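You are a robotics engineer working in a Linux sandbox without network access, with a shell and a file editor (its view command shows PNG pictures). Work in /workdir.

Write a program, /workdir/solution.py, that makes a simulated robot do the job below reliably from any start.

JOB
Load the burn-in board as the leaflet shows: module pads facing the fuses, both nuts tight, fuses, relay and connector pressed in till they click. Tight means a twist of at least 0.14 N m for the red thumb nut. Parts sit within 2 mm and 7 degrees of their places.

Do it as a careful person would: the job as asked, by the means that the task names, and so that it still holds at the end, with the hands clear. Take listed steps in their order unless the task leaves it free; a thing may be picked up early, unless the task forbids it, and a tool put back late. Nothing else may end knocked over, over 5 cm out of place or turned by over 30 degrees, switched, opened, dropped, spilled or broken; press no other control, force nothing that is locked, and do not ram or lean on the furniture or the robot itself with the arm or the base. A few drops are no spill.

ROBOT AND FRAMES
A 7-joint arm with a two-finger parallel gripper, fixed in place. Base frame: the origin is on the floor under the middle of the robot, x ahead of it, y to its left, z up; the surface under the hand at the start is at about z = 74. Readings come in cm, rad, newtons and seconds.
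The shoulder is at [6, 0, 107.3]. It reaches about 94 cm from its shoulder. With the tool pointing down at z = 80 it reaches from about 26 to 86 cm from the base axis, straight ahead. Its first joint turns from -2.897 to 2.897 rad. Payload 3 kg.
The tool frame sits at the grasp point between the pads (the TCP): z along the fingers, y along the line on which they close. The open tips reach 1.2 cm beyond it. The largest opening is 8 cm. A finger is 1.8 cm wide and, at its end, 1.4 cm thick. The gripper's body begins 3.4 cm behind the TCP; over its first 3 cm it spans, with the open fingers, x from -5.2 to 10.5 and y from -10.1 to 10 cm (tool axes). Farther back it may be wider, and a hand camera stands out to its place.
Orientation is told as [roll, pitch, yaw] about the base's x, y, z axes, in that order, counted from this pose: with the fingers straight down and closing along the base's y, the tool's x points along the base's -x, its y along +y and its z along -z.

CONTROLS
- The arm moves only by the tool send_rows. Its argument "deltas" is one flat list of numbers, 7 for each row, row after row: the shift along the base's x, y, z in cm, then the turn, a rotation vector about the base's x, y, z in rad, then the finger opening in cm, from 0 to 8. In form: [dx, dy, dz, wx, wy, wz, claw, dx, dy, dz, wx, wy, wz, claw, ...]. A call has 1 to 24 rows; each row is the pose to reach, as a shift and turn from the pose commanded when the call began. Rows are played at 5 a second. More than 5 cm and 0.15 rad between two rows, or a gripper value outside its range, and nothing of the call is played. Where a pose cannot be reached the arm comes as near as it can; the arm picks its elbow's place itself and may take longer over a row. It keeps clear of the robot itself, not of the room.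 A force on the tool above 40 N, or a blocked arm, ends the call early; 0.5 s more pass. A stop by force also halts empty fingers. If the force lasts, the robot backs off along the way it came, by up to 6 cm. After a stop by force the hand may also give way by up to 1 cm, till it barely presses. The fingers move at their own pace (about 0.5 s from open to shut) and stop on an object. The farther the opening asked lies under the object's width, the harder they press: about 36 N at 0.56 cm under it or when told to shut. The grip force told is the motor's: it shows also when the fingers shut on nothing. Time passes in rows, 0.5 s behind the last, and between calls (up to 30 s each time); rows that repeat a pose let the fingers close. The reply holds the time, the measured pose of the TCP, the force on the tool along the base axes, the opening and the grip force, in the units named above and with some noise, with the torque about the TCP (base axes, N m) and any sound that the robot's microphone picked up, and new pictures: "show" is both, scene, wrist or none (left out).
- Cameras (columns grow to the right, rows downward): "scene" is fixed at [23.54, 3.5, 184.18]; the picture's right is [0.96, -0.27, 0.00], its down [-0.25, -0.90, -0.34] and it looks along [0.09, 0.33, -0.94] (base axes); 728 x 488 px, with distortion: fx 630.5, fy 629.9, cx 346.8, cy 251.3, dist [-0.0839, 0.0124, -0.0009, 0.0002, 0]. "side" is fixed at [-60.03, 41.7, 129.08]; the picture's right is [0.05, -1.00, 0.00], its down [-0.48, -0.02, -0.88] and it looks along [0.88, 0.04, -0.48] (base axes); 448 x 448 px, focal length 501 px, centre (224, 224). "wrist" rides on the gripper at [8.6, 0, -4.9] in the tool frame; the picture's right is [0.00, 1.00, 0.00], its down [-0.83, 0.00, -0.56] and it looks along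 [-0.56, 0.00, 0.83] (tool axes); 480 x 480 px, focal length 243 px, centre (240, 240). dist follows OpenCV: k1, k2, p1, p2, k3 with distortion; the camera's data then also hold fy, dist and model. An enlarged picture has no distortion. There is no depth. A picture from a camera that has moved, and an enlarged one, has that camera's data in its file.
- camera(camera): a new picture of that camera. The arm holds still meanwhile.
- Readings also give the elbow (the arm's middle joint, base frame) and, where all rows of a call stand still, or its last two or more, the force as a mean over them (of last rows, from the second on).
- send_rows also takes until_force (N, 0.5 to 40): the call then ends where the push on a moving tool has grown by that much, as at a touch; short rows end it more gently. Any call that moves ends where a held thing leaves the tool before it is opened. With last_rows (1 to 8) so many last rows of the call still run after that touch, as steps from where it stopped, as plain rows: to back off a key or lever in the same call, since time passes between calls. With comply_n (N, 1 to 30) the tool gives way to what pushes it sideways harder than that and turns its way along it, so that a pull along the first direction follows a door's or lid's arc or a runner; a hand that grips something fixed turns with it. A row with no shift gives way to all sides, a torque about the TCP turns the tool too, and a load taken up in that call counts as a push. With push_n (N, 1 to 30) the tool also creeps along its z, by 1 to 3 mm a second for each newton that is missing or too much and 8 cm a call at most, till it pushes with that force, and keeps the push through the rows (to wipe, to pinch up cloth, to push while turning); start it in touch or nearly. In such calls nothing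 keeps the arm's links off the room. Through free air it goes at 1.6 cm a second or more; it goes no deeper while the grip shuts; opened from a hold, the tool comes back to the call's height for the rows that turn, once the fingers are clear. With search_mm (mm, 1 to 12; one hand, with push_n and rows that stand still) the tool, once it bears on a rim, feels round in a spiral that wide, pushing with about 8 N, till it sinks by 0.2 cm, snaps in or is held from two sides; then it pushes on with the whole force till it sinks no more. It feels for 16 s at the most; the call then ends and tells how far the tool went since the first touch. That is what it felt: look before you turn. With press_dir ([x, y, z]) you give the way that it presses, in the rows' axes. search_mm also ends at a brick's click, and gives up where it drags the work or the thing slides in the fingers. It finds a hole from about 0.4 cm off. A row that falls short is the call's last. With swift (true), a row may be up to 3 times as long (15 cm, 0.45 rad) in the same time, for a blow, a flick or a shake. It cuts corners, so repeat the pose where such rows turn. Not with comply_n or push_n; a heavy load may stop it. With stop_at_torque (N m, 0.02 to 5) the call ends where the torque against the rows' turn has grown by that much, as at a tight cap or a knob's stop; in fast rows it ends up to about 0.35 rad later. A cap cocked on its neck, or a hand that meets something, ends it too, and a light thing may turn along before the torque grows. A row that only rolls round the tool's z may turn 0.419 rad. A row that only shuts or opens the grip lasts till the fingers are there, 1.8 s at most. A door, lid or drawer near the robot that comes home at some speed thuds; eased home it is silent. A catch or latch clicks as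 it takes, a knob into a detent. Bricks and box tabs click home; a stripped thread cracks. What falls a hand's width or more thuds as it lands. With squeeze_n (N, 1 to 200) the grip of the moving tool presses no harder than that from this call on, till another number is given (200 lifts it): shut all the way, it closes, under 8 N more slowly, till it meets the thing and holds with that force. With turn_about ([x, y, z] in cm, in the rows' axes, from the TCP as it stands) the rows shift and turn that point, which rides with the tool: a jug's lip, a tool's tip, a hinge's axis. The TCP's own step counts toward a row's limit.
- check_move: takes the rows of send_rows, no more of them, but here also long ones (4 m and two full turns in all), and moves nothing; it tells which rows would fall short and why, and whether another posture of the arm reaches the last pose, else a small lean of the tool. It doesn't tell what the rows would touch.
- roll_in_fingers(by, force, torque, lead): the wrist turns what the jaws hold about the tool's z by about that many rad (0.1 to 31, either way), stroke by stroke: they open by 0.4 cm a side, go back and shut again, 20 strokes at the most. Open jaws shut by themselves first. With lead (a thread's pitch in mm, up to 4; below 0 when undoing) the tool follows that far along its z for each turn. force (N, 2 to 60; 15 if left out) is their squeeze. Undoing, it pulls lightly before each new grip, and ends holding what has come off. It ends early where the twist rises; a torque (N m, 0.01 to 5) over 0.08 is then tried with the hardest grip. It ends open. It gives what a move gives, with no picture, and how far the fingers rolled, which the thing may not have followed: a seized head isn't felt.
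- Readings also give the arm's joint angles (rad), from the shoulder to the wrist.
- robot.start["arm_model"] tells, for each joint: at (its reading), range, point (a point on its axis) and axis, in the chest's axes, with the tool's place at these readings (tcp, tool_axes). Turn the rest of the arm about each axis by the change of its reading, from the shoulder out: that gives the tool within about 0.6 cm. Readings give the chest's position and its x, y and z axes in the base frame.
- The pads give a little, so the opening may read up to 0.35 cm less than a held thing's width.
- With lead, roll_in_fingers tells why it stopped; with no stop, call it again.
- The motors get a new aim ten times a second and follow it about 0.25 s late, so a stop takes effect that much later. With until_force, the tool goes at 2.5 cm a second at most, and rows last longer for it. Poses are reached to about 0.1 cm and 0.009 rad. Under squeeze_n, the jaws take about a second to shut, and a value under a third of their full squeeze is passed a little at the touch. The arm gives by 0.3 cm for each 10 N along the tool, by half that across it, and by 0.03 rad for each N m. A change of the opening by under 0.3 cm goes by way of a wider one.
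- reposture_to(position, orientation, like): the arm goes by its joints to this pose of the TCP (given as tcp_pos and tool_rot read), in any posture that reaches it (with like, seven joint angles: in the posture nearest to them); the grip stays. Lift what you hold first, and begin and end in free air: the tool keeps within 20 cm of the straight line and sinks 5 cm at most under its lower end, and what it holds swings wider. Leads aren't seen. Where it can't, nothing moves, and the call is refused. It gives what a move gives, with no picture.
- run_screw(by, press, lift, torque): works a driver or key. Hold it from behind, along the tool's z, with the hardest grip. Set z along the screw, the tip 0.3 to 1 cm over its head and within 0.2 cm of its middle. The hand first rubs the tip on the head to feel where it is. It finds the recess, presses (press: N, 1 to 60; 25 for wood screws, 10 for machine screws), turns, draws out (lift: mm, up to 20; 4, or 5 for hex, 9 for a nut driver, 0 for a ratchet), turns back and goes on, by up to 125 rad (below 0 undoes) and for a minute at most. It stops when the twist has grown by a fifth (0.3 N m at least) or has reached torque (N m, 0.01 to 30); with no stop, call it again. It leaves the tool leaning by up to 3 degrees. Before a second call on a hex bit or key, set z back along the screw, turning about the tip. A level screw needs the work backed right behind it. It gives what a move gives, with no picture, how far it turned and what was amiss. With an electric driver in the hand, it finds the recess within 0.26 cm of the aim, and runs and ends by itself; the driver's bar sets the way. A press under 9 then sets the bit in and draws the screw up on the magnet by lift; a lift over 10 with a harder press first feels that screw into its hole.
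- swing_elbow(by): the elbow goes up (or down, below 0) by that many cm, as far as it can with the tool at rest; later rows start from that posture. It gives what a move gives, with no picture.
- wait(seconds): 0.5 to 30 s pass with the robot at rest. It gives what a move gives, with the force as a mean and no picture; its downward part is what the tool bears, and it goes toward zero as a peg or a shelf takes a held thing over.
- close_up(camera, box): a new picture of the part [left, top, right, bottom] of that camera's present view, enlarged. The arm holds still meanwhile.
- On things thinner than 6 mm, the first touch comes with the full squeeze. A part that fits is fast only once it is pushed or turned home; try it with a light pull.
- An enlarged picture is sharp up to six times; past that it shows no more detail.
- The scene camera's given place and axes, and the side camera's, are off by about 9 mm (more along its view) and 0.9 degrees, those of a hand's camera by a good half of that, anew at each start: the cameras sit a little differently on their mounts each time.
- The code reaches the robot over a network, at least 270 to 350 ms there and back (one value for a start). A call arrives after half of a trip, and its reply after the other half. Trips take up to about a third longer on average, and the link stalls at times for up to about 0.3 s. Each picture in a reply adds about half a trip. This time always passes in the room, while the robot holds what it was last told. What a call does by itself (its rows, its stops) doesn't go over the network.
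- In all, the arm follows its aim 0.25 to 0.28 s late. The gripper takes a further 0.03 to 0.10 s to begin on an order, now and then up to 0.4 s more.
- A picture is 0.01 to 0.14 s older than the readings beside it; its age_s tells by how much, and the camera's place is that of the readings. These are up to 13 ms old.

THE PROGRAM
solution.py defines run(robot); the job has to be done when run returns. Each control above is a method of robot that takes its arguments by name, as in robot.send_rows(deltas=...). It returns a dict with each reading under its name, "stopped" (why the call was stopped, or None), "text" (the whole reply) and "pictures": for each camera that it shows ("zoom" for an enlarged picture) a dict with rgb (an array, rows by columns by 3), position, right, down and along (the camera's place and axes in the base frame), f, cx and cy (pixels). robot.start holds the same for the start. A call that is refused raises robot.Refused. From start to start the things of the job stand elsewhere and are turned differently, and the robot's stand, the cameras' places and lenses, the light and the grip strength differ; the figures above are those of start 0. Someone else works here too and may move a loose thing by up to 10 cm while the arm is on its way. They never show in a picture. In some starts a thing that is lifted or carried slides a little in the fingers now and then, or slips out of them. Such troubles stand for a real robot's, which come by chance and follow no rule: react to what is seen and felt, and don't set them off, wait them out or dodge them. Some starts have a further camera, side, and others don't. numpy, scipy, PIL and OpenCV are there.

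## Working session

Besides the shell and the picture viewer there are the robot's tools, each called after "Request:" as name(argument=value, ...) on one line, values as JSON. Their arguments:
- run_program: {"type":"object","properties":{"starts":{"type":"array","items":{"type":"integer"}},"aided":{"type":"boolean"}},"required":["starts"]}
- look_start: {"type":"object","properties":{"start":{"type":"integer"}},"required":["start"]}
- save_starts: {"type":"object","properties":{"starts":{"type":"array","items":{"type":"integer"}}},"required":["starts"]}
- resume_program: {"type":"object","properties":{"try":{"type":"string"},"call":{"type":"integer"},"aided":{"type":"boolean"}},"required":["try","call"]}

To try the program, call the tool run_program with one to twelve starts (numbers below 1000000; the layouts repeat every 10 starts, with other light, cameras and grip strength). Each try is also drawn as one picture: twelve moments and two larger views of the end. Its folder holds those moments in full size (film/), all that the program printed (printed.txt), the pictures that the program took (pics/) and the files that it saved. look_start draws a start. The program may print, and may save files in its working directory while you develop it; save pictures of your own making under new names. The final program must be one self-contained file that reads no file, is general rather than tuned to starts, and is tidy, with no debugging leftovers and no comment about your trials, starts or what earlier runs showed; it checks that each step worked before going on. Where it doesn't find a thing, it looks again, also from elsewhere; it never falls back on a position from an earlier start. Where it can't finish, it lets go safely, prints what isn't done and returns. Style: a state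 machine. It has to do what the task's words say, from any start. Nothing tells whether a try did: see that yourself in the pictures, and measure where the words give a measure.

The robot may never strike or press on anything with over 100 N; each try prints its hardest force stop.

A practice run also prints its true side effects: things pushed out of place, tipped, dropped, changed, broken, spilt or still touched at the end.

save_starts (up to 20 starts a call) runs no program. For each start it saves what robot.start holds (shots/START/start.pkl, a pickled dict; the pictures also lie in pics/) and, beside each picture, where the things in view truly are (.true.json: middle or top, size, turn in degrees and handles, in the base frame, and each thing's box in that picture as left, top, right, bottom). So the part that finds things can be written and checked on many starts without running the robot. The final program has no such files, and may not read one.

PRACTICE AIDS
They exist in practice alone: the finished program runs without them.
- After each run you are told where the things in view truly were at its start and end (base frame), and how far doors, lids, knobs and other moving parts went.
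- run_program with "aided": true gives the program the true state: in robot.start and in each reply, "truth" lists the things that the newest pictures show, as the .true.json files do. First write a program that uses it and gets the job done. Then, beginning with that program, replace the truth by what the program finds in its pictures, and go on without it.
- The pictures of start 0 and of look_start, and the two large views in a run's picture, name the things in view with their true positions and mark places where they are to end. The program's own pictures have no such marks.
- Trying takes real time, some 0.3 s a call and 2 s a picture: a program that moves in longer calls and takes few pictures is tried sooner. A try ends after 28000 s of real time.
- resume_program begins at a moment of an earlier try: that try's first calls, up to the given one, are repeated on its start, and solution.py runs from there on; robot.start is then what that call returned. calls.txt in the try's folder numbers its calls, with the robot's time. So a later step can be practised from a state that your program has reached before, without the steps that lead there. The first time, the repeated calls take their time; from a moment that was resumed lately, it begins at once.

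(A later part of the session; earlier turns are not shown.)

```bash
cd /workdir; for r in runs/052_*; do echo "$r $(grep -c -E '^   > .*(in place|clicked home)' $r/log.txt) setbacks $(grep -c SETBACK $r/log.txt)"; done; cat dev/c.sh; grep -n -E "^== (choose|recover|look_|suspect|survey|nudge|put_back|lay_down|work)|SETBACK|DROP|^   move|   part" runs/052_start145/log.txt | awk -F: '$1>640' | cut -c1-150 | head -120
```

```text
runs/052_start140 20 setbacks 5
runs/052_start141 20 setbacks 7
runs/052_start142 20 setbacks 5
runs/052_start143 20 setbacks 7
runs/052_start144 20 setbacks 8
runs/052_start145 14 setbacks 20
runs/052_start146 20 setbacks 6
runs/052_start147 20 setbacks 6
runs/052_start149 20 setbacks 6
runs/052_start638 20 setbacks 5
#!/bin/bash
# c.sh RUN FROM TO [width]
sed -n "/$2/,/$3/p" /workdir/runs/$1*/log.txt | grep -v " pic [0-9]*$" | sed "s/{'push_n': \([0-9]*\), 'press_dir': \[[^]]*\]/P\1/; s/\[0.0, 0.0, 0.0\]//; s/, /,/g; s/stopped in row//; s/{'until_force': \([0-9]*\)}/u\1/; s/{'position.*'like'/like/; s/  */ /g" | cut -c1-${4:-160}
642:   part [-6.24, 0.14, 5.2] tilt 0.1 share 1.0 [-0.02 -0.02 -0.  ] [ 0.    -0.001  0.   ] board 0.97 [ 0.01 -0.  ]
650:   part [-6.26, 0.3, 2.88] tilt 0.0 share 0.85  board 0.92 [-0.02 -0.02]
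652:== choose @430 hood 4 w662
658:   part [-33.4, -7.88, -0.03] tilt 0.0 share 0.97 
659:   move carry cost 0.0 lean [0, 0] area 0.52 tool [-33.4, -7.88, 0.98] [-0.11, 0.2, 3.89]
671:   part [-0.14, 0.3, 5.4] tilt 0.2 share 1.0 [-0.1  -0.04 -0.09] [ 0.    -0.005  0.   ] board 0.98 [-0.   -0.04]
674:DROP low 0.7 blind False
676:   SETBACK the part has slipped out of the fingers
678:== recover @445 hood 5 w683
680:== look_at_slot @446 hood 5 w684
685:   part [-0.09, 0.29, 2.88] tilt 0.0 share 0.8  board 0.99 [-0.02 -0.03]
687:== choose @449 hood 5 w688
693:   part [-24.2, -16.01, -0.53] tilt 0.0 share 0.92 
694:   move carry cost 0.0 lean [0, 0] area 0.82 tool [-24.2, -16.01, -0.02] [6.17, 0.23, 3.39]
704:   SETBACK the part has slipped out of the fingers
705:   part [-24.2, -16.01, -0.53] tilt 0.0 share 0.92  board 0.99 [-0.02 -0.03]
707:== recover @460 hood 6 w713
709:== look_at_slot @461 hood 6 w714
712:== look_nearby @463 hood 6 w716
716:== survey @466 hood 6 w722
734:== choose @481 hood 6 w755
740:   part [-5.78, -10.64, -0.67] tilt 90.0 share 0.95 
741:   move lay_down cost 0.91 lean [9, 9] area 0.51 tool [-5.19, -11.36, 0.11] [-5.52, -15.28, 0.11]
750:== lay_down @491 hood 6 w778
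756:   part [-6.0, -14.43, -0.69] tilt 90.0 share 0.95  board 0.65 [ 0.01 -0.04]
757:== choose @496 hood 6 w784
763:   part [-5.94, -14.43, -0.67] tilt 90.0 share 0.95 
764:   move lay_down cost 0.0 lean [0, 0] area 0.89 tool [-5.94, -14.43, -0.02] [-5.99, -14.47, -0.02]
774:== lay_down @507 hood 6 w802
780:   part [-5.98, -14.61, -0.68] tilt 90.0 share 0.95  board 0.65 [ 0.01 -0.04]
781:== choose @512 hood 6 w808
787:   part [-6.0, -14.67, -0.67] tilt 90.0 share 1.0 
788:   move lay_down cost 7.46 lean [36, 34] area 0.53 tool [-6.14, -14.43, 0.32] [47.43, -17.6, 0.28]
796:== lay_down @522 hood 6 w821
803:   part [46.98, -16.83, -0.25] tilt 19.9 share 1.0  board 0.65 [ 0.01 -0.04]
804:== choose @528 hood 6 w830
811:   part [47.25, -17.39, -0.53] tilt 0.0 share 1.0 
812:   move carry cost 0.0 lean [0, 0] area 0.82 tool [47.25, -17.39, -0.02] [6.17, 0.23, 3.39]
826:   part [6.25, 0.28, 5.35] tilt 0.3 share 1.0 [-0.04 -0.03 -0.02] [-0.    -0.001  0.   ] board 0.88 [-0.01 -0.04]
834:   part [6.24, 0.14, 2.88] tilt 0.0 share 0.86  board 0.88 [-0.02 -0.06]
836:== choose @549 hood 6 w852
842:   part [36.42, 7.3, 1.05] tilt 0.5 share 0.98 
843:   move carry cost 0.08 lean [0, 0] area 0.96 tool [36.43, 7.3, 2.1] [0.0, 2.8, 5.89]
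856:   part [0.02, 2.83, 7.99] tilt 0.3 share 0.65 [ 0.03 -0.01  0.01] [-0.001 -0.002  0.001] board 0.84 [-0.01  0.05]
865:   part [-0.02, 2.78, 4.84] tilt 0.0 share 0.74  board 0.82 [0.   0.02]
867:== choose @569 plate w876
874:   part [46.38, -7.68, -0.71] tilt 180.0 share 0.95 
875:   move lay_down cost 2.56 lean [36, 34] area 0.45 tool [46.46, -7.83, 0.47] [-5.1, -15.04, 0.4]
883:== lay_down @579 nut 1 w887
892:   part [-6.17, -14.6, -0.15] tilt 110.3 share 0.95  board 0.82 [0.   0.02]
893:== choose @587 nut 1 w905
901:   part [29.67, -12.83, -0.21] tilt 0.0 share 0.97 
902:   move carry cost 0.0 lean [0, 0] area 0.58 tool [29.67, -12.83, 0.49] [-10.8, 2.8, 5.68]
913:DROP at [ 6.3 -3.8  9.2]
915:   SETBACK the part has slipped out of the fingers
916:   part [29.67, -12.83, -0.21] tilt 0.0 share 0.97  board 0.82 [0.   0.02]
918:== recover @602 nut 1 w932
920:== look_nearby @603 nut 1 w933
924:== survey @606 nut 1 w938
942:== choose @621 nut 1 w959
944:   SETBACK no place to look from
945:   part [-43.62, 26.16, -0.82] tilt 33.0 share 0 
947:== recover @621 nut 1 w960
950:== look_nearby @623 nut 1 w964
954:== survey @626 nut 1 w968
971:== choose @641 nut 1 w985
977:   part [-5.97, -15.11, -0.31] tilt 90.0 share 0.97 
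978:   move lay_down cost 5.04 lean [39, 31] area 0.58 tool [-6.33, -14.9, 0.51] [-6.55, -14.23, 0.27]
986:== lay_down @651 nut 1 w997
993:   part [-5.91, -14.44, -0.45] tilt 19.9 share 0.97  board 0.79 [-0.01  0.04]
994:== choose @657 nut 1 w1008
1002:   part [-5.82, -14.56, -0.71] tilt 0.0 share 0.9 
1003:   move carry cost 0.0 lean [0, 0] area 0.58 tool [-5.82, -14.56, -0.02] [-10.8, 2.8, 5.67]
1015:   part [-10.83, 2.8, 7.63] tilt 0.2 share 0.89 [ 0.01 -0.02  0.03] [-0.  0. -0.] board 0.93 [0.01 0.03]
1027:== choose @678 nut 1 w1043
1033:   part [-10.78, 2.85, 4.98] tilt 180.0 share 0.99 
1034:   move lay_down cost 2.49 lean [39, 31] area 0.54 tool [-10.69, 2.69, 5.97] [-5.27, -14.94, 0.35]
1042:== lay_down @688 nut 1 w1057
1051:   part [-6.03, -14.46, -0.26] tilt 110.2 share 0.99  board 0.96 [-0.    0.02]
1052:== choose @696 nut 1 w1070
1059:   part [-5.64, -14.76, -0.31] tilt 90.0 share 0.94 
1060:   move lay_down cost 5.04 lean [39, 31] area 0.58 tool [-5.99, -14.55, 0.51] [-6.57, -14.19, 0.27]
1068:== lay_down @707 nut 1 w1085
1076:   part [-5.97, -14.55, -0.51] tilt 20.0 share 0.94  board 0.96 [-0.    0.02]
1077:== choose @714 nut 1 w1099
1084:   part [-5.95, -14.54, -0.71] tilt 0.0 share 0.87 
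1085:   move carry cost 0.0 lean [0, 0] area 0.58 tool [-5.95, -14.54, -0.02] [-10.8, 2.8, 5.67]
1098:   part [-10.76, 2.91, 7.64] tilt 0.2 share 0.98 [ 0.02 -0.02  0.03] [-0.    -0.001 -0.   ] board 0.93 [-0.    0.03]
1111:== choose @736 nut 1 w1150
1143:== choose @763 running nut 1 down w1343
1148:   SETBACK no place to look from
1149:   part [-43.6, 22.07, -0.66] tilt 61.4 share 0 
1151:== recover @766 nut 2 w1350
1154:== look_nearby @768 nut 2 w1352
1159:== choose @772 nut 2 w1357
1164:   SETBACK no place to look from
1165:   part [-43.64, 21.97, -0.66] tilt 61.2 share 0 
1167:== recover @775 nut 2 w1362
1170:== look_nearby @777 nut 2 w1363
1175:== choose @781 nut 2 w1368
1177:   SETBACK no place to look from
1178:   part [-43.63, 26.06, -0.71] tilt 56.4 share 0 
1180:== recover @781 nut 2 w1369
1183:== survey @783 nut 2 w1370
1201:== choose @798 nut 2 w1386
1206:   SETBACK no place to look from
1207:   part [-43.71, 21.96, -0.66] tilt 61.3 share 0 
1209:== recover @801 nut 2 w1397
1212:== look_nearby @803 nut 2 w1401
1217:== choose @807 nut 2 w1407
1219:   SETBACK no place to look from
1220:   part [-43.63, 25.91, -0.71] tilt 56.6 share 0 
1222:== recover @807 nut 2 w1408
1225:== look_nearby @809 nut 2 w1411
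1229:== choose @812 nut 2 w1414
1231:   SETBACK no place to look from
1232:   part [-44.23, 26.04, -0.79] tilt 28.7 share 0 
1234:== recover @812 nut 2 w1416
1237:== survey @814 nut 2 w1418
1256:== choose @830 nut 2 w1438
```

```bash
cd /workdir && sed -n 918,976p runs/052_start145/log.txt | cut -c1-140; ls runs/052_start145/pics | head -3; cat dev/t70.py
```

```text
== recover @602 nut 1 w932
   603 t1016 r6 [0.0, 0.0, 4.0] {'until_force': 10} -> [4.07, -3.03, 13.29] F [0.1, -0.3, 0.1] w 0.0  
== look_nearby @603 nut 1 w933
   604 t1019 r10 [0.07, -0.01, 14.61] yaw -1.3  -> [4.13, -3.01, 28.0] F [-0.1, 0.3, -0.2] w 8.02  
   605 pic 175
   606 pic 176
== survey @606 nut 1 w938
   607 t1022 r5 [-4.08, -2.62, 8.43] yaw -0.2  -> [-0.16, -5.59, 36.46] F [-0.1, -0.1, -0.6] w 8.02  
   608 pic 177
   609 pic 178
   610 t1026 r9 [-31.31, 1.21, -7.18] yaw -0.4  -> [-31.33, -4.5, 29.14] F [0.1, 1.2, -0.1] w 8.02  
   611 pic 179
   612 pic 180
   613 pic 181
   614 pic 182
   615 pic 183
   616 t1032 r13 [52.88, 4.08, -0.16]  -> [21.67, -0.2, 29.15] F [0.6, 0.5, -0.5] w 8.02  
   617 pic 184
   618 pic 185
   619 pic 186
   620 pic 187
   621 pic 188
   missing ['nut'] mount [-0.0445  0.2485 -0.0805 -0.0079  0.0076  0.0067] board [35.44 53.79 75.46] -44.95 bias [ 0.004  0.033 -0.017]
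   cpu 4.1
== choose @621 nut 1 w959
== inspect @621 nut 1 w959
   SETBACK no place to look from
   part [-43.62, 26.16, -0.82] tilt 33.0 share 0 
   > nut 1: no place to look from
== recover @621 nut 1 w960
   622 t1040 r1 [0.0, 0.0, 0.0]  -> [21.68, -0.21, 29.15] F [0.0, 0.0, -0.2] w 8.02  
   623 t1042 r6 [0.0, 0.0, 4.0] {'until_force': 10} -> [21.7, -0.37, 33.12] F [-0.6, 0.3, -0.3] w 8.02  
== look_nearby @623 nut 1 w964
   624 t1047 r18 [-54.28, 11.23, -13.7] yaw 0.9  -> [-32.69, 10.76, 19.24] F [-0.4, 0.8, 0.2] w 8.02  
   625 pic 189
   626 pic 190
== survey @626 nut 1 w968
   627 t1052 r15 [32.72, -16.43, 17.09] yaw -0.6  -> [0.32, -5.65, 36.44] F [0.1, 0.5, 0.7] w 8.02  
   628 pic 191
   629 pic 192
   630 t1056 r7 [-24.1, 0.43, 1.07]  -> [-24.11, -5.21, 37.42] F [-0.5, -0.1, 0.2] w 8.02  
   631 pic 193
   632 pic 194
   633 pic 195
   634 pic 196
   635 pic 197
   636 t1062 r13 [52.01, 5.26, 0.59]  -> [28.3, 0.12, 38.1] F [-0.8, -0.3, -0.6] w 8.02  
   637 pic 198
   638 pic 199
   639 pic 200
   640 pic 201
   641 pic 202
   missing [] mount [-0.0445  0.2485 -0.0805 -0.0079  0.0076  0.0067] board [35.41 53.8  75.46] -44.99 bias [ 0.004  0.033 -0.016]
== choose @641 nut 1 w985
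== inspect @641 nut 1 w986
   642 t1071 r12 [-37.33, -8.99, -27.61] yaw 0.5  -> [-9.6, -8.83, 10.38] F [-0.5, -0.8, -0.5] w 8.02  
   643 pic 203
   644 t1073 r3 [3.38, -6.2, -4.98]  -> [-6.08, -14.87, 5.54] F [0.5, 0.5, -0.2] w 8.02  
   645 pic 204
000_scene.json
000_scene.png
000_side.json
from st import *
# t70.py run:lo:hi ... -> last 4 (or n) pictures in each range
ims=[]
for a in sys.argv[1:]:
    run,lo,hi=a.split(':'); lo,hi=int(lo),int(hi)
    L=[(e,j,v) for e,j,v in pics(run) if lo<=e[1]<=hi]
    for e,j,v in L[:8]:
        im=np.clip(v.rgb,0,255).astype('u1').copy(); im=cv2.resize(im,(380,380),interpolation=cv2.INTER_AREA); cv2.putText(im,f"{run[-3:]} {e[1]} {e[3]}",(4,16),0,.55,(255,255,0),1); ims.append(im)
    ims+=[ims[0]*0]*(-len(ims)%4)
cv2.imwrite('/workdir/pics/a.png',np.vstack([np.hstack(ims[i:i+4]) for i in range(0,len(ims),4)])[...,::-1])
```

```bash
cd /workdir/dev && export PYTHONPATH=$PYTHONPATH:. && cat st.py && python3 t70.py 052_start145:605:613 052_start145:625:629
```

```text
from common import *
import json
from PIL import Image
exec(open('/workdir/dev/hook.py').read(),globals())
def rdir(run): return glob.glob(f'/workdir/runs/{run}*')[0]
def entries(run): return pickle.load(open(rdir(run)+'/states.pkl','rb'))
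def revive(e,full=True):
    j=_loads(e[4])
    if j.world:
        for sh,_ in j.world.clutter: sh.round=False
    if j.world and 'table' not in j.world.__dict__: j.world.table=j.world.board.raised(-BOARD_HEIGHT)
    if j.world and full: j.world.ground=j.world.lay_ground(); j.replan()
    return j
def state(run,call,name=None): return revive([e for e in entries(run) if e[0]=='state' and e[1]==call and name in(None,e[3])][0])
def pics(run,names=None,full=False):
    """(entry, job, view) for each picture"""
    F=[f for f in sorted(glob.glob(rdir(run)+'/pics/*.json'),key=lambda f:int(f.split('/')[-1].split('_')[0])) if '/000_' not in f and 'true' not in f]; E=[e for e in entries(run) if e[0]=='pic']
    for e,f in zip(E,F[max(len(F)-len(E),0):]):
        if names and e[3] not in names: continue
        j=revive(e,full); d=json.load(open(f)); d['rgb']=np.array(Image.open(f[:-5]+'.png').convert('RGB'))
        v=View(d,j.arm.mount,j.arm.gain); v.tool=v.told@CAMERA.inv; v.blockers=[(fingers(j.arm.width),v.tool)]; yield e,j,v
print=builtins.print
```

View /workdir/pics/a.png

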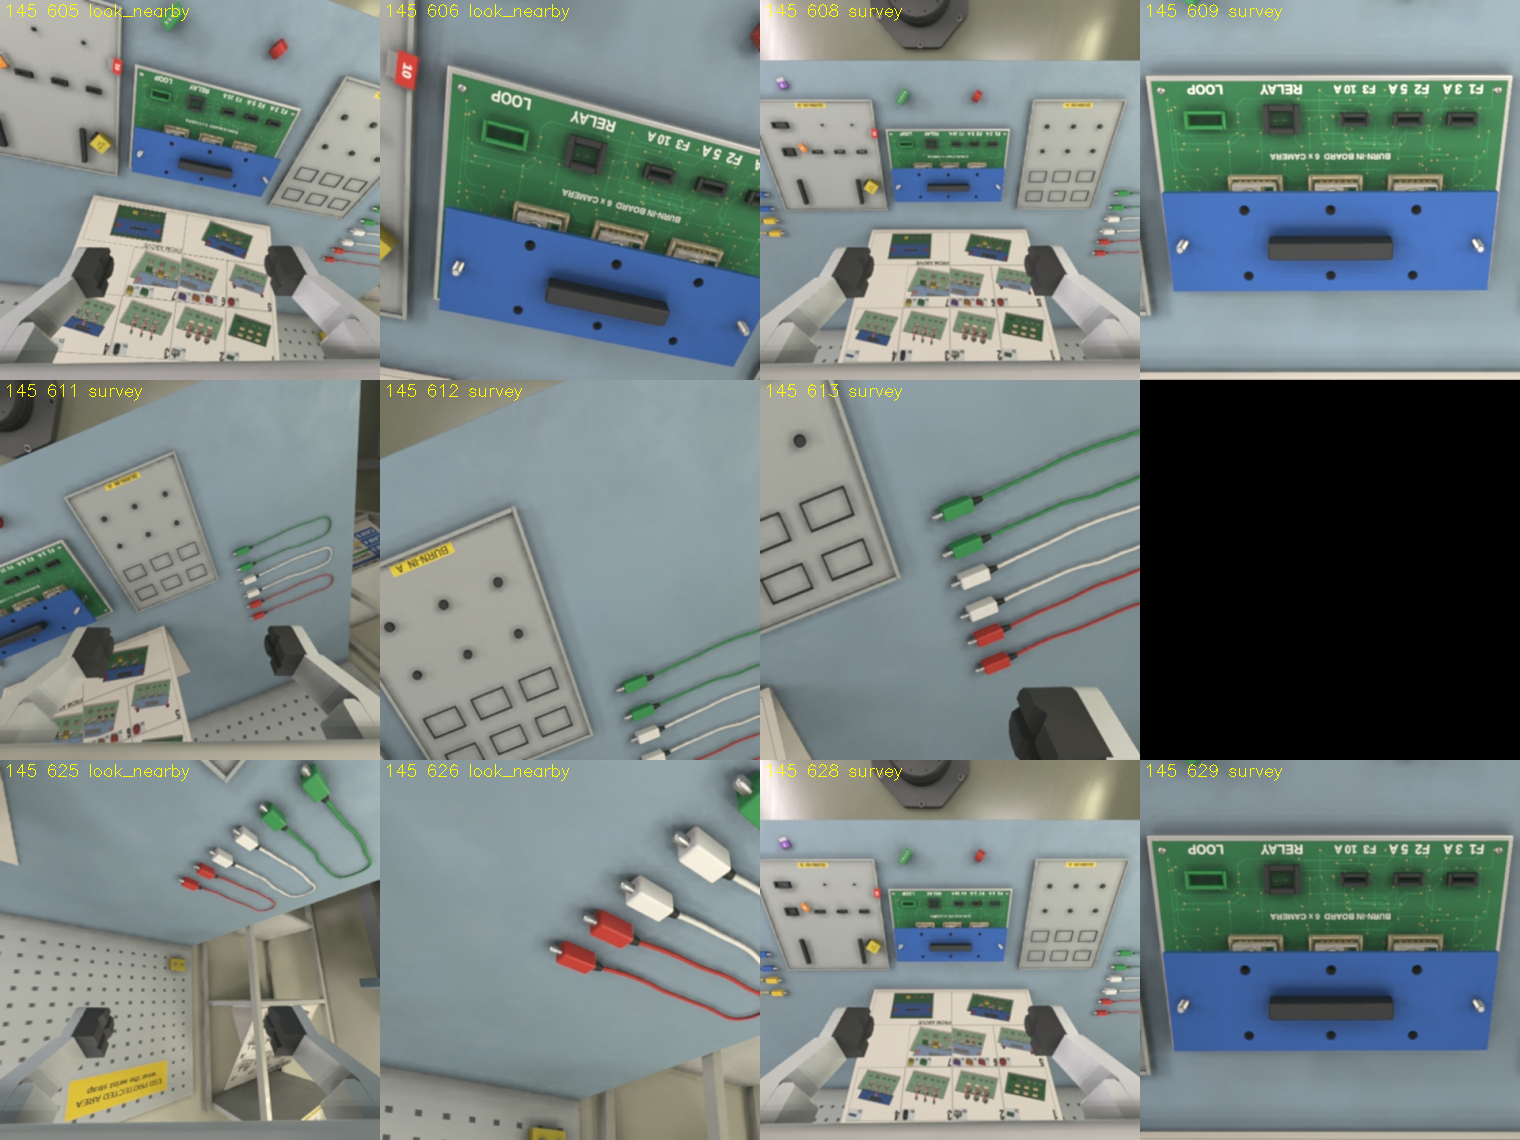

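```bash
cd /workdir && grep -n -B9 -A6 -E "40 N|force on the tool" runs/052_start147/log.txt | grep -v " pic " | cut -c1-190 | head -30; for r in runs/052_*; do echo "$r: $(grep SETBACK $r/log.txt | grep -v 'slipped out' | sort | uniq -c | tr -s ' ' | tr '\n' ';')"; done; grep -c "== nudge" runs/052_*/log.txt | tr '\n' ' '
```

```text
126-   92 t156 r3 [0.0, 0.0, 2.0]  -> [-18.75, -1.6, 2.86] F [0.2, -0.3, -0.8] w 2.05  
127-== carry @92 module 3 w189
128-   93 t160 r17 [24.56, 6.97, 2.59] yaw -1.5  -> [5.73, 5.28, 5.44] F [0.2, -0.3, 0.0] w 2.05  
129-   94 t161 r4 [0.0, 0.0, -1.5] {'until_force': 5} -> [5.83, 5.35, 3.9] F [0.1, -0.2, -0.3] w 2.05  
131-   part [5.78, 5.37, 3.45] tilt 0.4 share 0.67 [-0.02  0.   -0.01] [ 0. -0. -0.] board 0.77 [0.01 0.01]
132-== insert @95 module 3 w195
133-   96 t164 r3 [0.0, 0.04, -1.15] {'until_force': 5} -> err [-0.04, -0.0, 0.71] F [-0.7, 0.5, -0.3] w 2.05  
134-   97 t165 r5 [0.0, 0.0, -0.91] {'until_force': 5} -> err [-0.05, 0.04, -0.02] F [0.0, -0.5, 3.5] w 2.05  
135:   98 t166 r1 [0.0, 0.0, 0.0]  -> [5.76, 5.36, 1.88] F [0.1, -0.9, 4.1] w 2.69 stopped in row 1: the force on the tool passed its limit at 40 N (the readings are from after the stop) 
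136-   99 t168 r5 [0.0, 0.0, 5.5]  -> [5.88, 5.32, 7.28] F [0.9, -0.2, 0.1] w 2.74  
137-== verify @99 module 3 w198
139-   part [5.81, 5.46, 1.59] tilt 0.0 share 0.61  board 0.88 [ 0.01 -0.01]
140-   > module 3: in place
141-== choose @100 module 3 w199
runs/052_start140: 
runs/052_start141:  1 SETBACK stopped in row 3: the force on the tool changed by as much as was asked; 1 SETBACK the fingers closed to 0.00 cm, not on the part;
runs/052_start142: 
runs/052_start143:  1 SETBACK no room to take the part; 1 SETBACK stopped in row 3: the force on the tool changed by as much as was asked;
runs/052_start144:  1 SETBACK the fingers came down on something; 2 SETBACK the fingers closed to 0.00 cm, not on the part;
runs/052_start145:  10 SETBACK no place to look from; 1 SETBACK stopped in row 3: the force on the tool changed by as much as was asked; 3 SETBACK the part is not where it was seen;
runs/052_start146:  1 SETBACK stopped in row 3: the force on the tool changed by as much as was asked;
runs/052_start147:  1 SETBACK the fingers closed to 0.00 cm, not on the part;
runs/052_start149:  1 SETBACK the part does not sit well in the fingers;
runs/052_start638: 
runs/052_start140/log.txt:0 runs/052_start141/log.txt:0 runs/052_start142/log.txt:0 runs/052_start143/log.txt:1 runs/052_start144/log.txt:0 runs/052_start145/log.txt:0 runs/052_start146/log.txt:0 runs/052_start147/log.txt:0 runs/052_start149/log.txt:0 runs/052_start638/log.txt:0 
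```

```bash
cd /workdir && for f in runs/04[0-9]_*/log.txt runs/05*/log.txt; do awk -v f=$f '/^== /{s=$0} /passed its limit/{print substr(f,6,12), s, "|", $0}' $f; done | cut -c1-200; grep -n -B12 -A3 "closed to 0.00" runs/052_start144/log.txt runs/052_start147/log.txt runs/052_start141/log.txt | grep -E "part \[|move |SETBACK|== (pick|inspect)" | cut -c1-170
```

```text
040_start118 == work_loose @45 hood 1 w69 |    54 t84 r3 [0.0, 0.0, 2.0]  -> [-26.0, 9.39, 1.88] F [1.0, -0.1, 0.9] w 0.0 T [-0.01, 0.05, -0.03] stopped in row 1: the force on the tool passed its limi
040_start138 == work_loose @46 hood 1 w69 |    57 t91 r1 [0.0, 0.0, 0.0]  -> [-26.43, 8.88, 1.23] F [1.0, -0.0, 2.1] w 1.94 T [-0.01, 0.01, 0.0] stopped in row 1: the force on the tool passed its limi
041_start188 == work_loose @46 hood 1 w97 |    58 t93 r4 [0.0, 0.0, -1.0] {'until_force': 6} -> [-26.49, 9.17, 2.33] F [0.5, -0.6, 0.2] w 0.0 T [0.07, -0.03, -0.02] stopped in row 4: the force on the 
041_start218 == work_loose @44 hood 1 w81 |    67 t117 r20 [-0.31, -0.23, -0.05] {'push_n': 6, 'press_dir': [0, 0, -1]} -> [-26.09, 8.54, 0.98] F [-1.8, 0.4, -0.3] w 1.43 T [-0.05, -0.18, 0.0] stopped
043_start388 == work_loose @46 hood 1 w70 |    49 t79 r3 [0.0, 0.0, 0.7]  -> [-26.69, 9.08, 1.36] F [1.4, -0.4, 9.1] w 1.07 T [0.1, 0.77, 0.2] stopped in row 2: the force on the tool passed its limit 
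043_start388 == work_loose @46 hood 1 w70 |    SETBACK stopped in row 2: the force on the tool passed its limit at 40 N (the readings are from after the stop); the commanded pose is now the measured o
043_start388 == work_loose @46 hood 1 w70 |    > hood 1: stopped in row 2: the force on the tool passed its limit at 40 N (the readings are from after the stop); the commanded pose is now the measured
045_start111 == tighten @399 running nut 2 down w873 |    401 t702 r24 [0.07, 0.03, -0.06] yaw -1.5 {'stop_at_torque': 0.1} -> [10.79, 2.66, 5.86] F [1.0, -2.1, -0.2] w 2.27 Tz -0.03 q7 -1.716 stopped
045_start111 == tighten @399 running nut 2 down w873 |    SETBACK stopped in row 2: the force on the tool passed its limit at 40 N (the readings are from after the stop)
045_start111 == tighten @399 running nut 2 down w873 |    > running nut 2 down: stopped in row 2: the force on the tool passed its limit at 40 N (the readings are from after the stop)
045_start111 == tighten @426 tightening nut 1 w948 |    428 t749 r24 [0.05, 0.07, -0.03] yaw -1.5 {'stop_at_torque': 0.22} -> [-10.78, 2.75, 5.84] F [0.9, -2.7, 1.3] w 2.08 Tz 0.01 q7 -0.894 Q [-0.5, 
045_start111 == tighten @426 tightening nut 1 w948 |    SETBACK stopped in row 2: the force on the tool passed its limit at 40 N (the readings are from after the stop)
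045_start111 == tighten @426 tightening nut 1 w948 |    > tightening nut 1: stopped in row 2: the force on the tool passed its limit at 40 N (the readings are from after the stop)
045_start114 == tighten @376 running nut 2 down w820 |    378 t670 r24 [0.03, -0.01, -0.04] yaw -1.5 {'stop_at_torque': 0.1} -> [10.8, 2.71, 5.85] F [1.1, -2.9, 0.0] w 2.1 Tz 0.0 q7 -1.927 stopped in 
045_start114 == tighten @376 running nut 2 down w820 |    SETBACK stopped in row 2: the force on the tool passed its limit at 40 N (the readings are from after the stop)
045_start114 == tighten @376 running nut 2 down w820 |    > running nut 2 down: stopped in row 2: the force on the tool passed its limit at 40 N (the readings are from after the stop)
045_start114 == pick @495 orange fuse w1148 |    500 t882 r1 [0.0, 0.0, 0.0] {'squeeze_n': 8} -> [17.29, -3.49, 0.41] F [-0.4, -0.5, 1.7] w 2.47 stopped in row 1: the force on the tool passed its limi
046_start104 == press_on_top @84 connector w156 |    89 t148 r5 [0.0, 0.0, 0.0] {'push_n': 12, 'press_dir': [0, 0, -1]} -> [9.24, -5.65, 2.06] F [0.2, -0.3, 1.4] w 0.01 stopped in row 5: the force on 
047_start129 == insert @107 module 3 w192 |    112 t178 r5 [0.0, 0.0, -0.95] {'until_force': 5} -> err [-0.02, -0.06, 0.02] F [0.1, -0.1, -0.8] w 2.09 stopped in row 5: the force on the tool passed it
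047_start129 == put_back @732 red fuse w1618 |    737 t1332 r16 [0.0, 0.0, -1.5] {'until_force': 2} -> [29.67, -6.86, 0.3] F [-0.1, 0.5, 0.3] w 1.78 stopped in row 10: the force on the tool passed its
052_start147 == insert @95 module 3 w195 |    98 t166 r1 [0.0, 0.0, 0.0]  -> [5.76, 5.36, 1.88] F [0.1, -0.9, 4.1] w 2.69 stopped in row 1: the force on the tool passed its limit at 40 N (the readings
runs/052_start144/log.txt-584-   part [49.16, 1.95, -0.64] tilt 10.0 share 0.5 
runs/052_start144/log.txt-585-   move carry cost 0.18 lean [10, 0] area 0.47 tool [49.2, 2.02, 0.3] [-10.85, 2.89, 5.93]
runs/052_start144/log.txt-586-== pick @388 nut 1 w571
runs/052_start144/log.txt:592:   SETBACK the fingers closed to 0.00 cm, not on the part
runs/052_start144/log.txt-1146-   part [47.48, -5.92, -0.29] tilt 68.1 share 0.65 
runs/052_start144/log.txt-1147-   move lay_down cost 5.24 lean [34, 30] area 0.23 tool [47.88, -5.56, 1.01] [46.97, -5.06, 0.14]
runs/052_start144/log.txt-1148-== pick @800 red fuse w1633
runs/052_start144/log.txt:1155:   SETBACK the fingers closed to 0.00 cm, not on the part
runs/052_start147/log.txt-1156-   part [7.01, -7.68, 1.3] tilt 180.0 share 0.62 
runs/052_start147/log.txt-1157-   move lay_down cost 3.19 lean [0, 0] area 1.24 tool [7.01, -7.98, 1.86] [47.87, -7.05, 0.44]
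runs/052_start147/log.txt-1159-== pick @769 connector w1394
runs/052_start147/log.txt:1166:   SETBACK the fingers closed to 0.00 cm, not on the part
runs/052_start141/log.txt-47-   part [-24.44, -17.35, -0.29] tilt 3.3 share 0.46 
runs/052_start141/log.txt-48-   move carry cost 0.13 lean [3, 0] area 0.93 tool [-24.45, -17.34, 0.16] [-6.63, 5.4, 2.04]
runs/052_start141/log.txt-49-== pick @37 module 1 w88
runs/052_start141/log.txt:55:   SETBACK the fingers closed to 0.00 cm, not on the part
```

```bash
cd /workdir/dev && export PYTHONPATH=$PYTHONPATH:. && python3 t70.py 052_start144:384:388 052_start144:795:800 052_start147:764:769 052_start141:33:37; cd ..; dev/c.sh 052_start144 "== choose @38[0-9]" "== pick @40" 130 | head -50
```

```text
== choose @384 plate w563
== inspect @384 nut 1 w563
 385 t623 r11 [42.07,-0.88,-1.39] -> [42.52,1.97,10.13] F [0.3,0.4,0.8] w 7.97 
 387 t625 r3 [6.89,-0.01,-5.02] -> [49.24,1.69,5.0] F [-0.3,-0.7,0.8] w 7.97 
 part [49.16,1.95,-0.64] tilt 10.0 share 0.5 
 move carry cost 0.18 lean [10,0] area 0.47 tool [49.2,2.02,0.3] [-10.85,2.89,5.93]
== pick @388 nut 1 w571
 389 t629 r3 [0.01,0.14,-1.01] -> [49.2,1.95,4.01] F [0.3,-0.1,-0.1] w 2.91 
 390 t630 r2 [0.0,0.02,-1.49] -> [49.14,2.07,2.53] F [-0.2,0.4,-1.0] w 2.91 
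 391 t632 r4 [0.0,0.0,-1.92] u4 -> [49.09,2.06,0.61] F [0.9,-0.1,0.2] w 2.91 
 392 t633 r2 [0.0,0.0,-0.35] u3 -> [49.07,2.07,0.24] F [0.1,-0.1,0.1] w 2.91 
 393 t634 r1 {'squeeze_n': 200} -> [49.07,2.06,0.25] F [0.3,-0.0,-0.2] w 0.0 
 SETBACK the fingers closed to 0.00 cm,not on the part
 > nut 1: the fingers closed to 0.00 cm,not on the part
== recover @393 nut 1 w575
 394 t637 r6 [0.0,0.0,4.0] u10 -> [49.13,2.03,4.42] F [0.2,0.4,0.1] w 0.0 
== look_nearby @394 nut 1 w577
 395 t641 r19 [-0.05,-0.07,22.32] yaw -2.2 -> [48.99,1.99,26.6] F [-0.4,-0.1,-0.3] w 7.98 
== choose @397 nut 1 w580
== inspect @397 nut 1 w583
 398 t648 r11 [-38.7,-9.12,-17.89] yaw 0.7 -> [10.39,-7.14,8.58] F [0.0,-0.1,-0.9] w 7.98 
 400 t650 r3 [-0.02,-6.8,-3.94] -> [10.38,-13.68,4.71] F [-0.7,0.3,0.0] w 7.98 
 part [10.58,-15.96,-0.71] tilt 0.0 share 0.92 
 move lay_down cost 3.85 lean [21,21] area 0.5 tool [10.58,-15.85,0.22] [-40.08,-16.93,0.22]
== pick @401 nut 1 w591
```

View /workdir/pics/a.png

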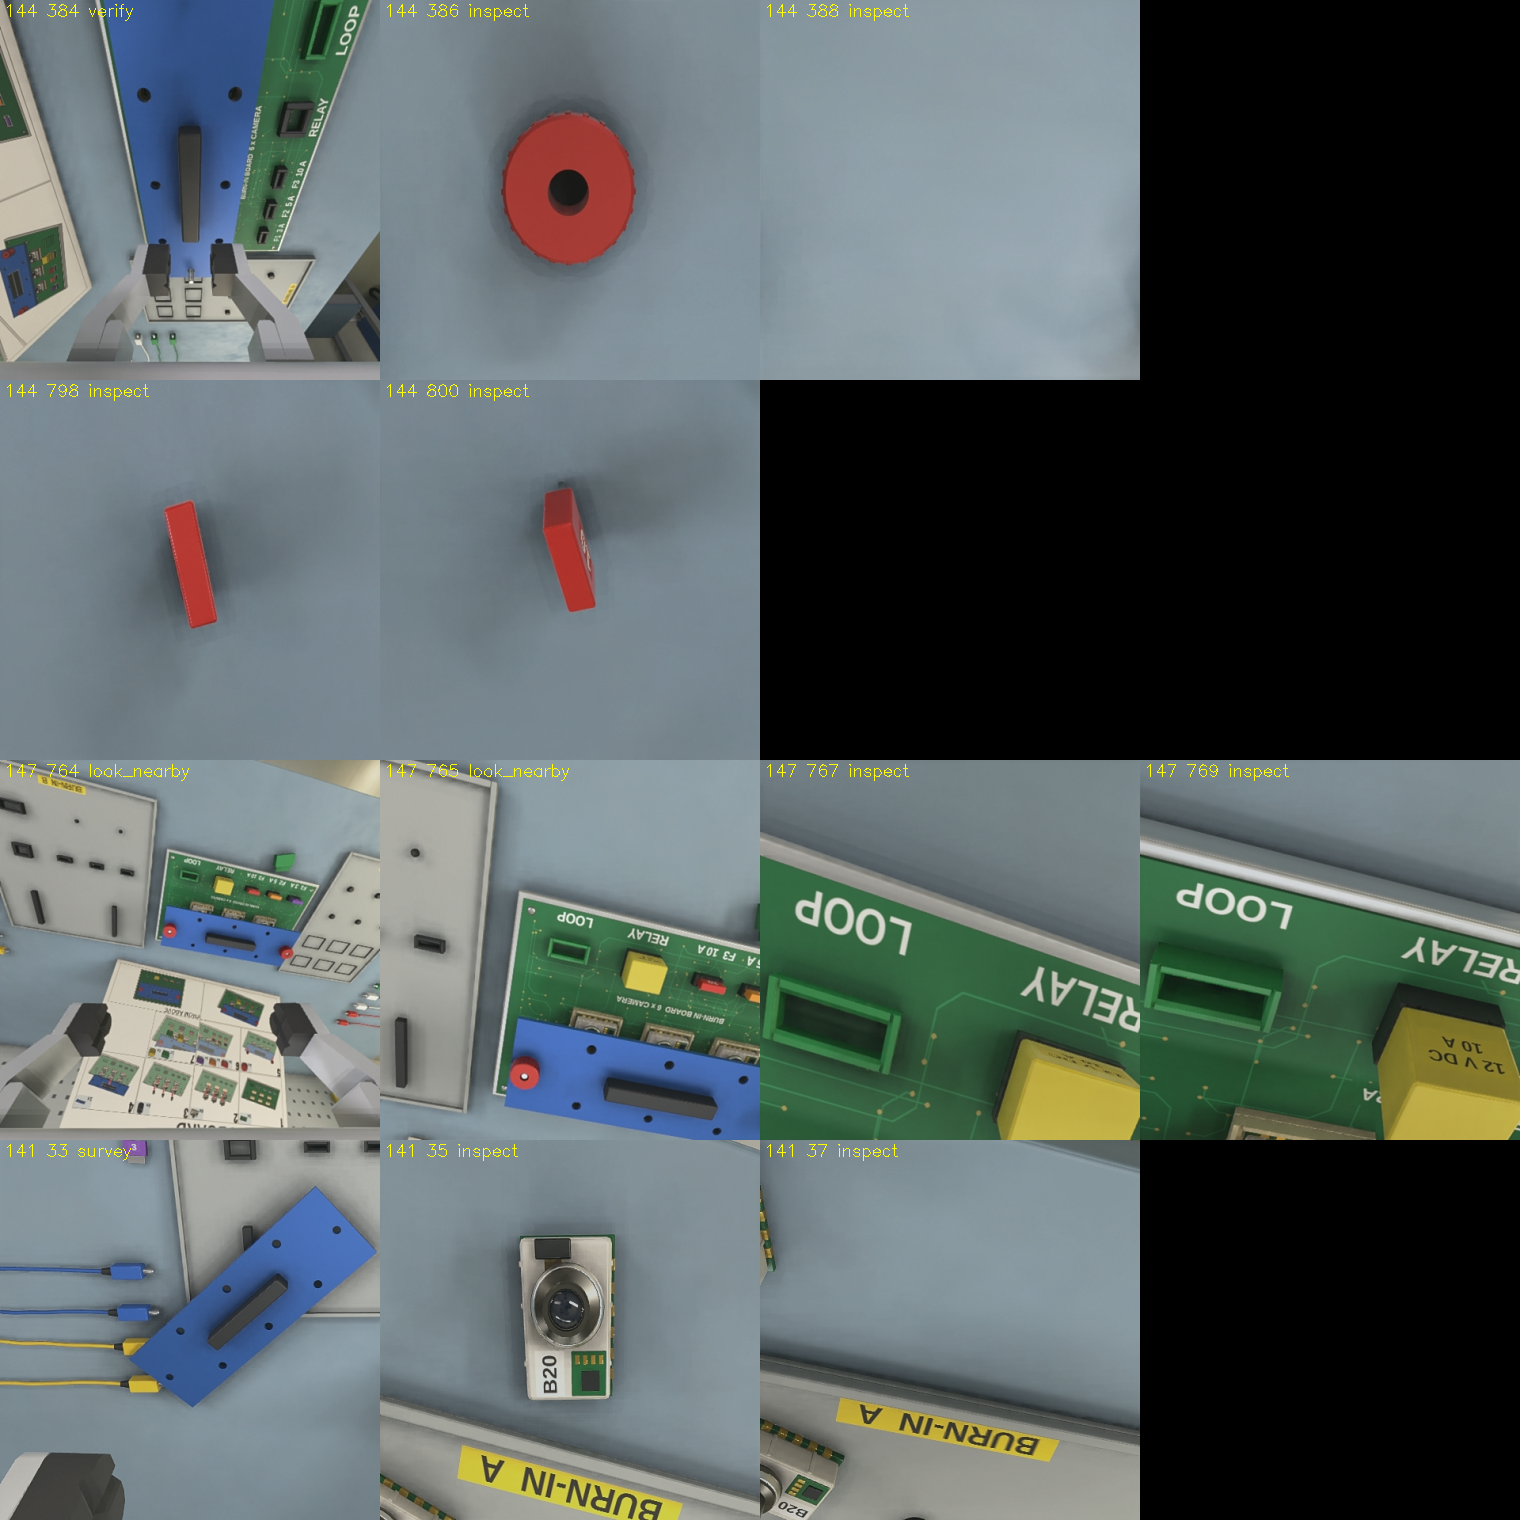

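```bash
cd /workdir && cat dev/t89.py && grep -n "^def \|^class " src/30_vision.py && sed -n '/^def fit(/,/^def calibrate/p' src/30_vision.py
```

```text
# regression of locate on the inspects of runs: compare with the pose that the run went on with
from st import *
import time
n=0
for run in sys.argv[1:]:
    E=entries(run); P=list(pics(run,['inspect'],False))
    for a,b in zip(P,P[1:]):
        if not(0<b[0][1]-a[0][1]<=4 and b[0][2]==a[0][2]+1): continue
        nxt=[e for e in E if e[0]=='state' and e[1]>=b[0][1]][0]
        if nxt[1]!=b[0][1]: continue
        old=revive(nxt,False).part; j=b[1]; j.world.ground=j.world.lay_ground(); p=j.part
        ok=j.world.locate(p,[a[2],b[2]]); d=p.kind.difference(p.pose,old.pose); n+=1
        if ok!=(nxt[3]!='recover') or ok and (d[0]>.04 or d[1]>.03): print(run,b[0][1],p.kind.name,nxt[3],ok,np.round(d,2),(j.world.board.inv@p.middle).round(2),(j.world.board.inv@old.middle).round(2))
print(n)
10:class Colours:
41:class View:
97:def find_outline(view, shape, pose, reach, others=()):
147:def misfit(view, outline, pose, camera=None):
153:def solve(residuals, weights, softness, home, springs):
171:def fit(views, shape, pose, freedom=FREE, reaches=(0.3, 0.2, 0.12, 0.07, 0.05), others=(), spread=np.inf):
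198:def fit_from_many(views, shape, starts, others, penalty):
218:class Plan:
273:def search(view, shape, guesses, slack, known=()):
308:def blobs(plan, colour):
321:def spot_board(view):
331:def calibrate(views, board):
def fit(views, shape, pose, freedom=FREE, reaches=(0.3, 0.2, 0.12, 0.07, 0.05), others=(), spread=np.inf):
    """Refine a pose along the given freedoms; also gives the share of the outline that agrees.

    `spread` tells how far off the pose is likely to be along each; it settles what the views leave open.
    """
    share, home = 0.0, np.zeros(len(freedom))
    springs = (OUTLINE_ERROR / (home + spread)) ** 2
    for reach in reaches:
        outlines = [find_outline(view, shape, pose, reach, others) for view in views]
        weights = np.concatenate([outline.weights for outline in outlines])
        if weights.sum() < 8:
            return pose, 0.0

        spin = np.r_[0, 0, 0, pose.rot[:, 2]] * shape.round
        moves = freedom - np.outer(freedom @ spin, spin)

        def residuals(x, start=pose, moves=moves, outlines=outlines):
            moved = start.nudged(x @ moves)
            return np.concatenate([misfit(view, line, moved) for view, line in zip(views, outlines)])

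        x = solve(residuals, weights, reach / 3, home, springs * weights.sum())
        slack = max(0.035, 1.2 / min(view.scale(pose.pos) for view in views))
        share = float(np.mean((np.abs(residuals(x)) < slack) & (weights > 0.2)))
        pose, home = pose.nudged(x @ moves), home - x
    return pose, share


def fit_from_many(views, shape, starts, others, penalty):
    """The best free (pose, share) from some starts; while that is poor, the better fits are jolted and tried again."""
    def refined(start):
        return fit(views, shape, start, FREE, (0.6, 0.4, 0.25, 0.15, 0.1), others)

    def merit(result):
        return result[1] - penalty(result[0])

    fits = sorted(map(refined, starts), key=merit, reverse=True)
    for number, jolt in enumerate(np.random.default_rng(0).normal(size=(24, 6))):
        if fits[0][1] > 0.65:
            break
        rank = number % min(3, len(fits))
        pose = fits[rank][0]
        pose = pose.swung(turn(jolt[3:] * 0.4 / shape.radius), pose @ shape.middle).shifted(jolt[:3] * 0.25)
        fits[rank] = max(fits[rank], refined(pose), key=merit)
        fits.sort(key=merit, reverse=True)
    return fits[0]


class Plan:
    """A picture redrawn as seen from above on a level plane, `half` cm to each side of a point.

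    The colours that the `known` things account for are left out of its maps; without `labels`,
    those of the trays' labels are kept, since a part may stand on one.
    """

    def __init__(self, view, middle, half, density, known=(), labels=True):
        self.eye, self.middle, self.density = view.pose.pos, np.asarray(middle, float), density
        self.radius = int(half * density)
        steps = np.arange(-self.radius, self.radius + 1) / density
        self.points = self.middle + np.stack([*np.meshgrid(steps, steps), np.zeros((len(steps),) * 2)], -1)
        pixels = view.project(self.points)
        self.seen = view.shows(pixels)
        self.colours = Colours(view.sample(pixels))
        self.taken = [(None if shape is LEAFLET else piece.colour, hull) for shape, pose in known
                      if np.linalg.norm((pose @ shape.middle - self.middle)[:2]) < 1.5 * half + shape.radius + 4
                      for piece, hull in zip(shape.pieces, self.hulls(shape, pose, self.radius))
                      if labels or piece is not LABEL]
        self.taken += [(None, hull) for thing in view.blockers for hull in self.hulls(*thing, self.radius)]

    def free(self, *colours):
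        """Where no known thing of these colours is in view."""
        taken = np.zeros(self.seen.shape, np.uint8)
        for own, hull in self.taken:
            if own in colours or own == "cream":  # the sockets hide the board under them
                cv2.fillConvexPoly(taken, hull, int(own in colours), shift=3)
        return cv2.dilate(taken, np.ones((2 * round(0.12 * self.density) + 1,) * 2, np.uint8)) == 0

    def map(self, colour):
        like = self.colours.like(colour) * (self.seen & self.free(None, colour, *ALIKE.get(colour, ())))
        if colour == "green" and not self.free("board").all():
            # Before the board, a green part shows only by being lighter than that.
            value = cv2.morphologyEx(self.colours.value, cv2.MORPH_OPEN, np.ones((round(0.25 * self.density),) * 2))
            total, weight = (cv2.GaussianBlur(image, None, 2 * self.density) for image in (like * value, like))
            like = like * np.maximum(self.free("board"), ramp(value * weight / (total + 1), 1.03, 1.15))
        return like

    def hulls(self, shape, pose, radius):
        """The outlines of a thing's pieces, in eighths of a cell, where the middle is at `radius`."""
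        rays = pose @ shape.points - self.eye
        flat = self.eye + rays * (self.middle[2] - self.eye[2]) / np.minimum(rays[:, 2:], -1e-2)
        cells = np.round(((flat - self.middle)[:, :2] * self.density + radius) * 8).astype(np.int32)
        return [cv2.convexHull(corners) for corners in np.split(cells, shape.splits)]

    def paint(self, shape, pose, radius):
        """The colour numbers (from 1) that a thing shows within `radius` cells of the middle."""
        labels = np.zeros((2 * radius + 1,) * 2, np.uint8)
        from_below = (pose.inv @ self.eye)[2] < shape.middle[2]
        hulls = list(zip(shape.pieces, self.hulls(shape, pose, radius)))
        for piece, hull in sorted(hulls, key=lambda item: item[0].low, reverse=bool(from_below)):
            cv2.fillConvexPoly(labels, hull, shape.colours.index(piece.colour) + 1 if piece.colour else 0, shift=3)
        return labels


def search(view, shape, guesses, slack, known=()):
    """Slide each guessed pose by up to `slack` cm till its colours match; (score, pose), best first."""
    middle = guesses[0] @ shape.middle
    density = float(np.clip(24 / shape.radius, 3, 14))
    slant = np.linalg.norm(middle - view.pose.pos) / (view.pose.pos[2] - middle[2])
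    radius = int((shape.radius * np.clip(slant, 1, 2) * 1.1 + 0.4) * density)
    plan = Plan(view, middle, radius / density + slack, density, known, labels=False)
    size, shifts = cv2.getOptimalDFTSize(2 * plan.radius + 1), 2 * (plan.radius - radius) + 1

    def spectrum(image):
        return cv2.dft(cv2.copyMakeBorder(image.astype(np.float32), 0, size - len(image), 0, size - len(image), 0))

    maps = [spectrum(plan.map(colour)) for colour in shape.colours]
    margin = np.ones((2 * max(2, round(0.22 * density)) + 1,) * 2, np.uint8)
    found = []
    for guess in guesses:
        labels = plan.paint(shape, guess, radius)
        total, weights = np.zeros((size, size), np.float32), 1e-6
        for number, seen in enumerate(maps, 1):
            inside = (labels == number).astype(np.uint8)
            count = cv2.countNonZero(inside)
            if count >= 8:
                around = cv2.dilate(inside, margin) - inside
                template = (inside / count - around / max(cv2.countNonZero(around), 1)) * count ** 0.5
                total += cv2.mulSpectrums(seen, spectrum(template), 0, conjB=True)
                weights += count ** 0.5
        scores = cv2.idft(total, flags=cv2.DFT_REAL_OUTPUT | cv2.DFT_SCALE)[:shifts, :shifts] / weights
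        _, score, _, cell = cv2.minMaxLoc(scores)
        found.append((score, guess.shifted(np.r_[(np.array(cell) + radius - plan.radius) / density, 0])))
    return sorted(found, key=lambda item: -item[0])


Patch = namedtuple("Patch", "middle area size yaw")


def blobs(plan, colour):
    """The patches of a colour, largest first."""
    mask = (cv2.GaussianBlur(plan.map(colour), None, 0.15 * plan.density) > 0.4).astype(np.uint8)
    thin = 2 * round(0.2 * plan.density) + 1
    mask = cv2.morphologyEx(mask, cv2.MORPH_OPEN, cv2.getStructuringElement(cv2.MORPH_ELLIPSE, (thin, thin)))
    patches = []
    for contour in cv2.findContours(mask, cv2.RETR_EXTERNAL, cv2.CHAIN_APPROX_SIMPLE)[0]:
        middle, size, angle = cv2.minAreaRect(contour)
        patches.append(Patch(plan.middle + np.r_[(np.array(middle) - plan.radius) / plan.density, 0],
                             cv2.contourArea(contour) / plan.density ** 2, np.array(size) / plan.density, angle * DEG))
    return sorted(patches, key=lambda patch: -patch.area)


def spot_board(view):
    """The best (score, pose) for the board in a wide picture."""
    below = np.r_[np.clip(view.at_height(view.centre, TABLE_GUESS)[:2], -60, 60), TABLE_GUESS + BOARD_HEIGHT]
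    best = (0.0, None)
    for patch in [patch for patch in blobs(Plan(view, below, 90, 3), "green") if 60 < patch.area < 700][:2]:
        guesses = [flat_pose(*patch.middle, yaw) for yaw in np.arange(0, 360, 5) * DEG]
        best = max(best, search(view, BOARD, guesses, 6)[0], key=lambda item: item[0])
    return best


def calibrate(views, board):
```

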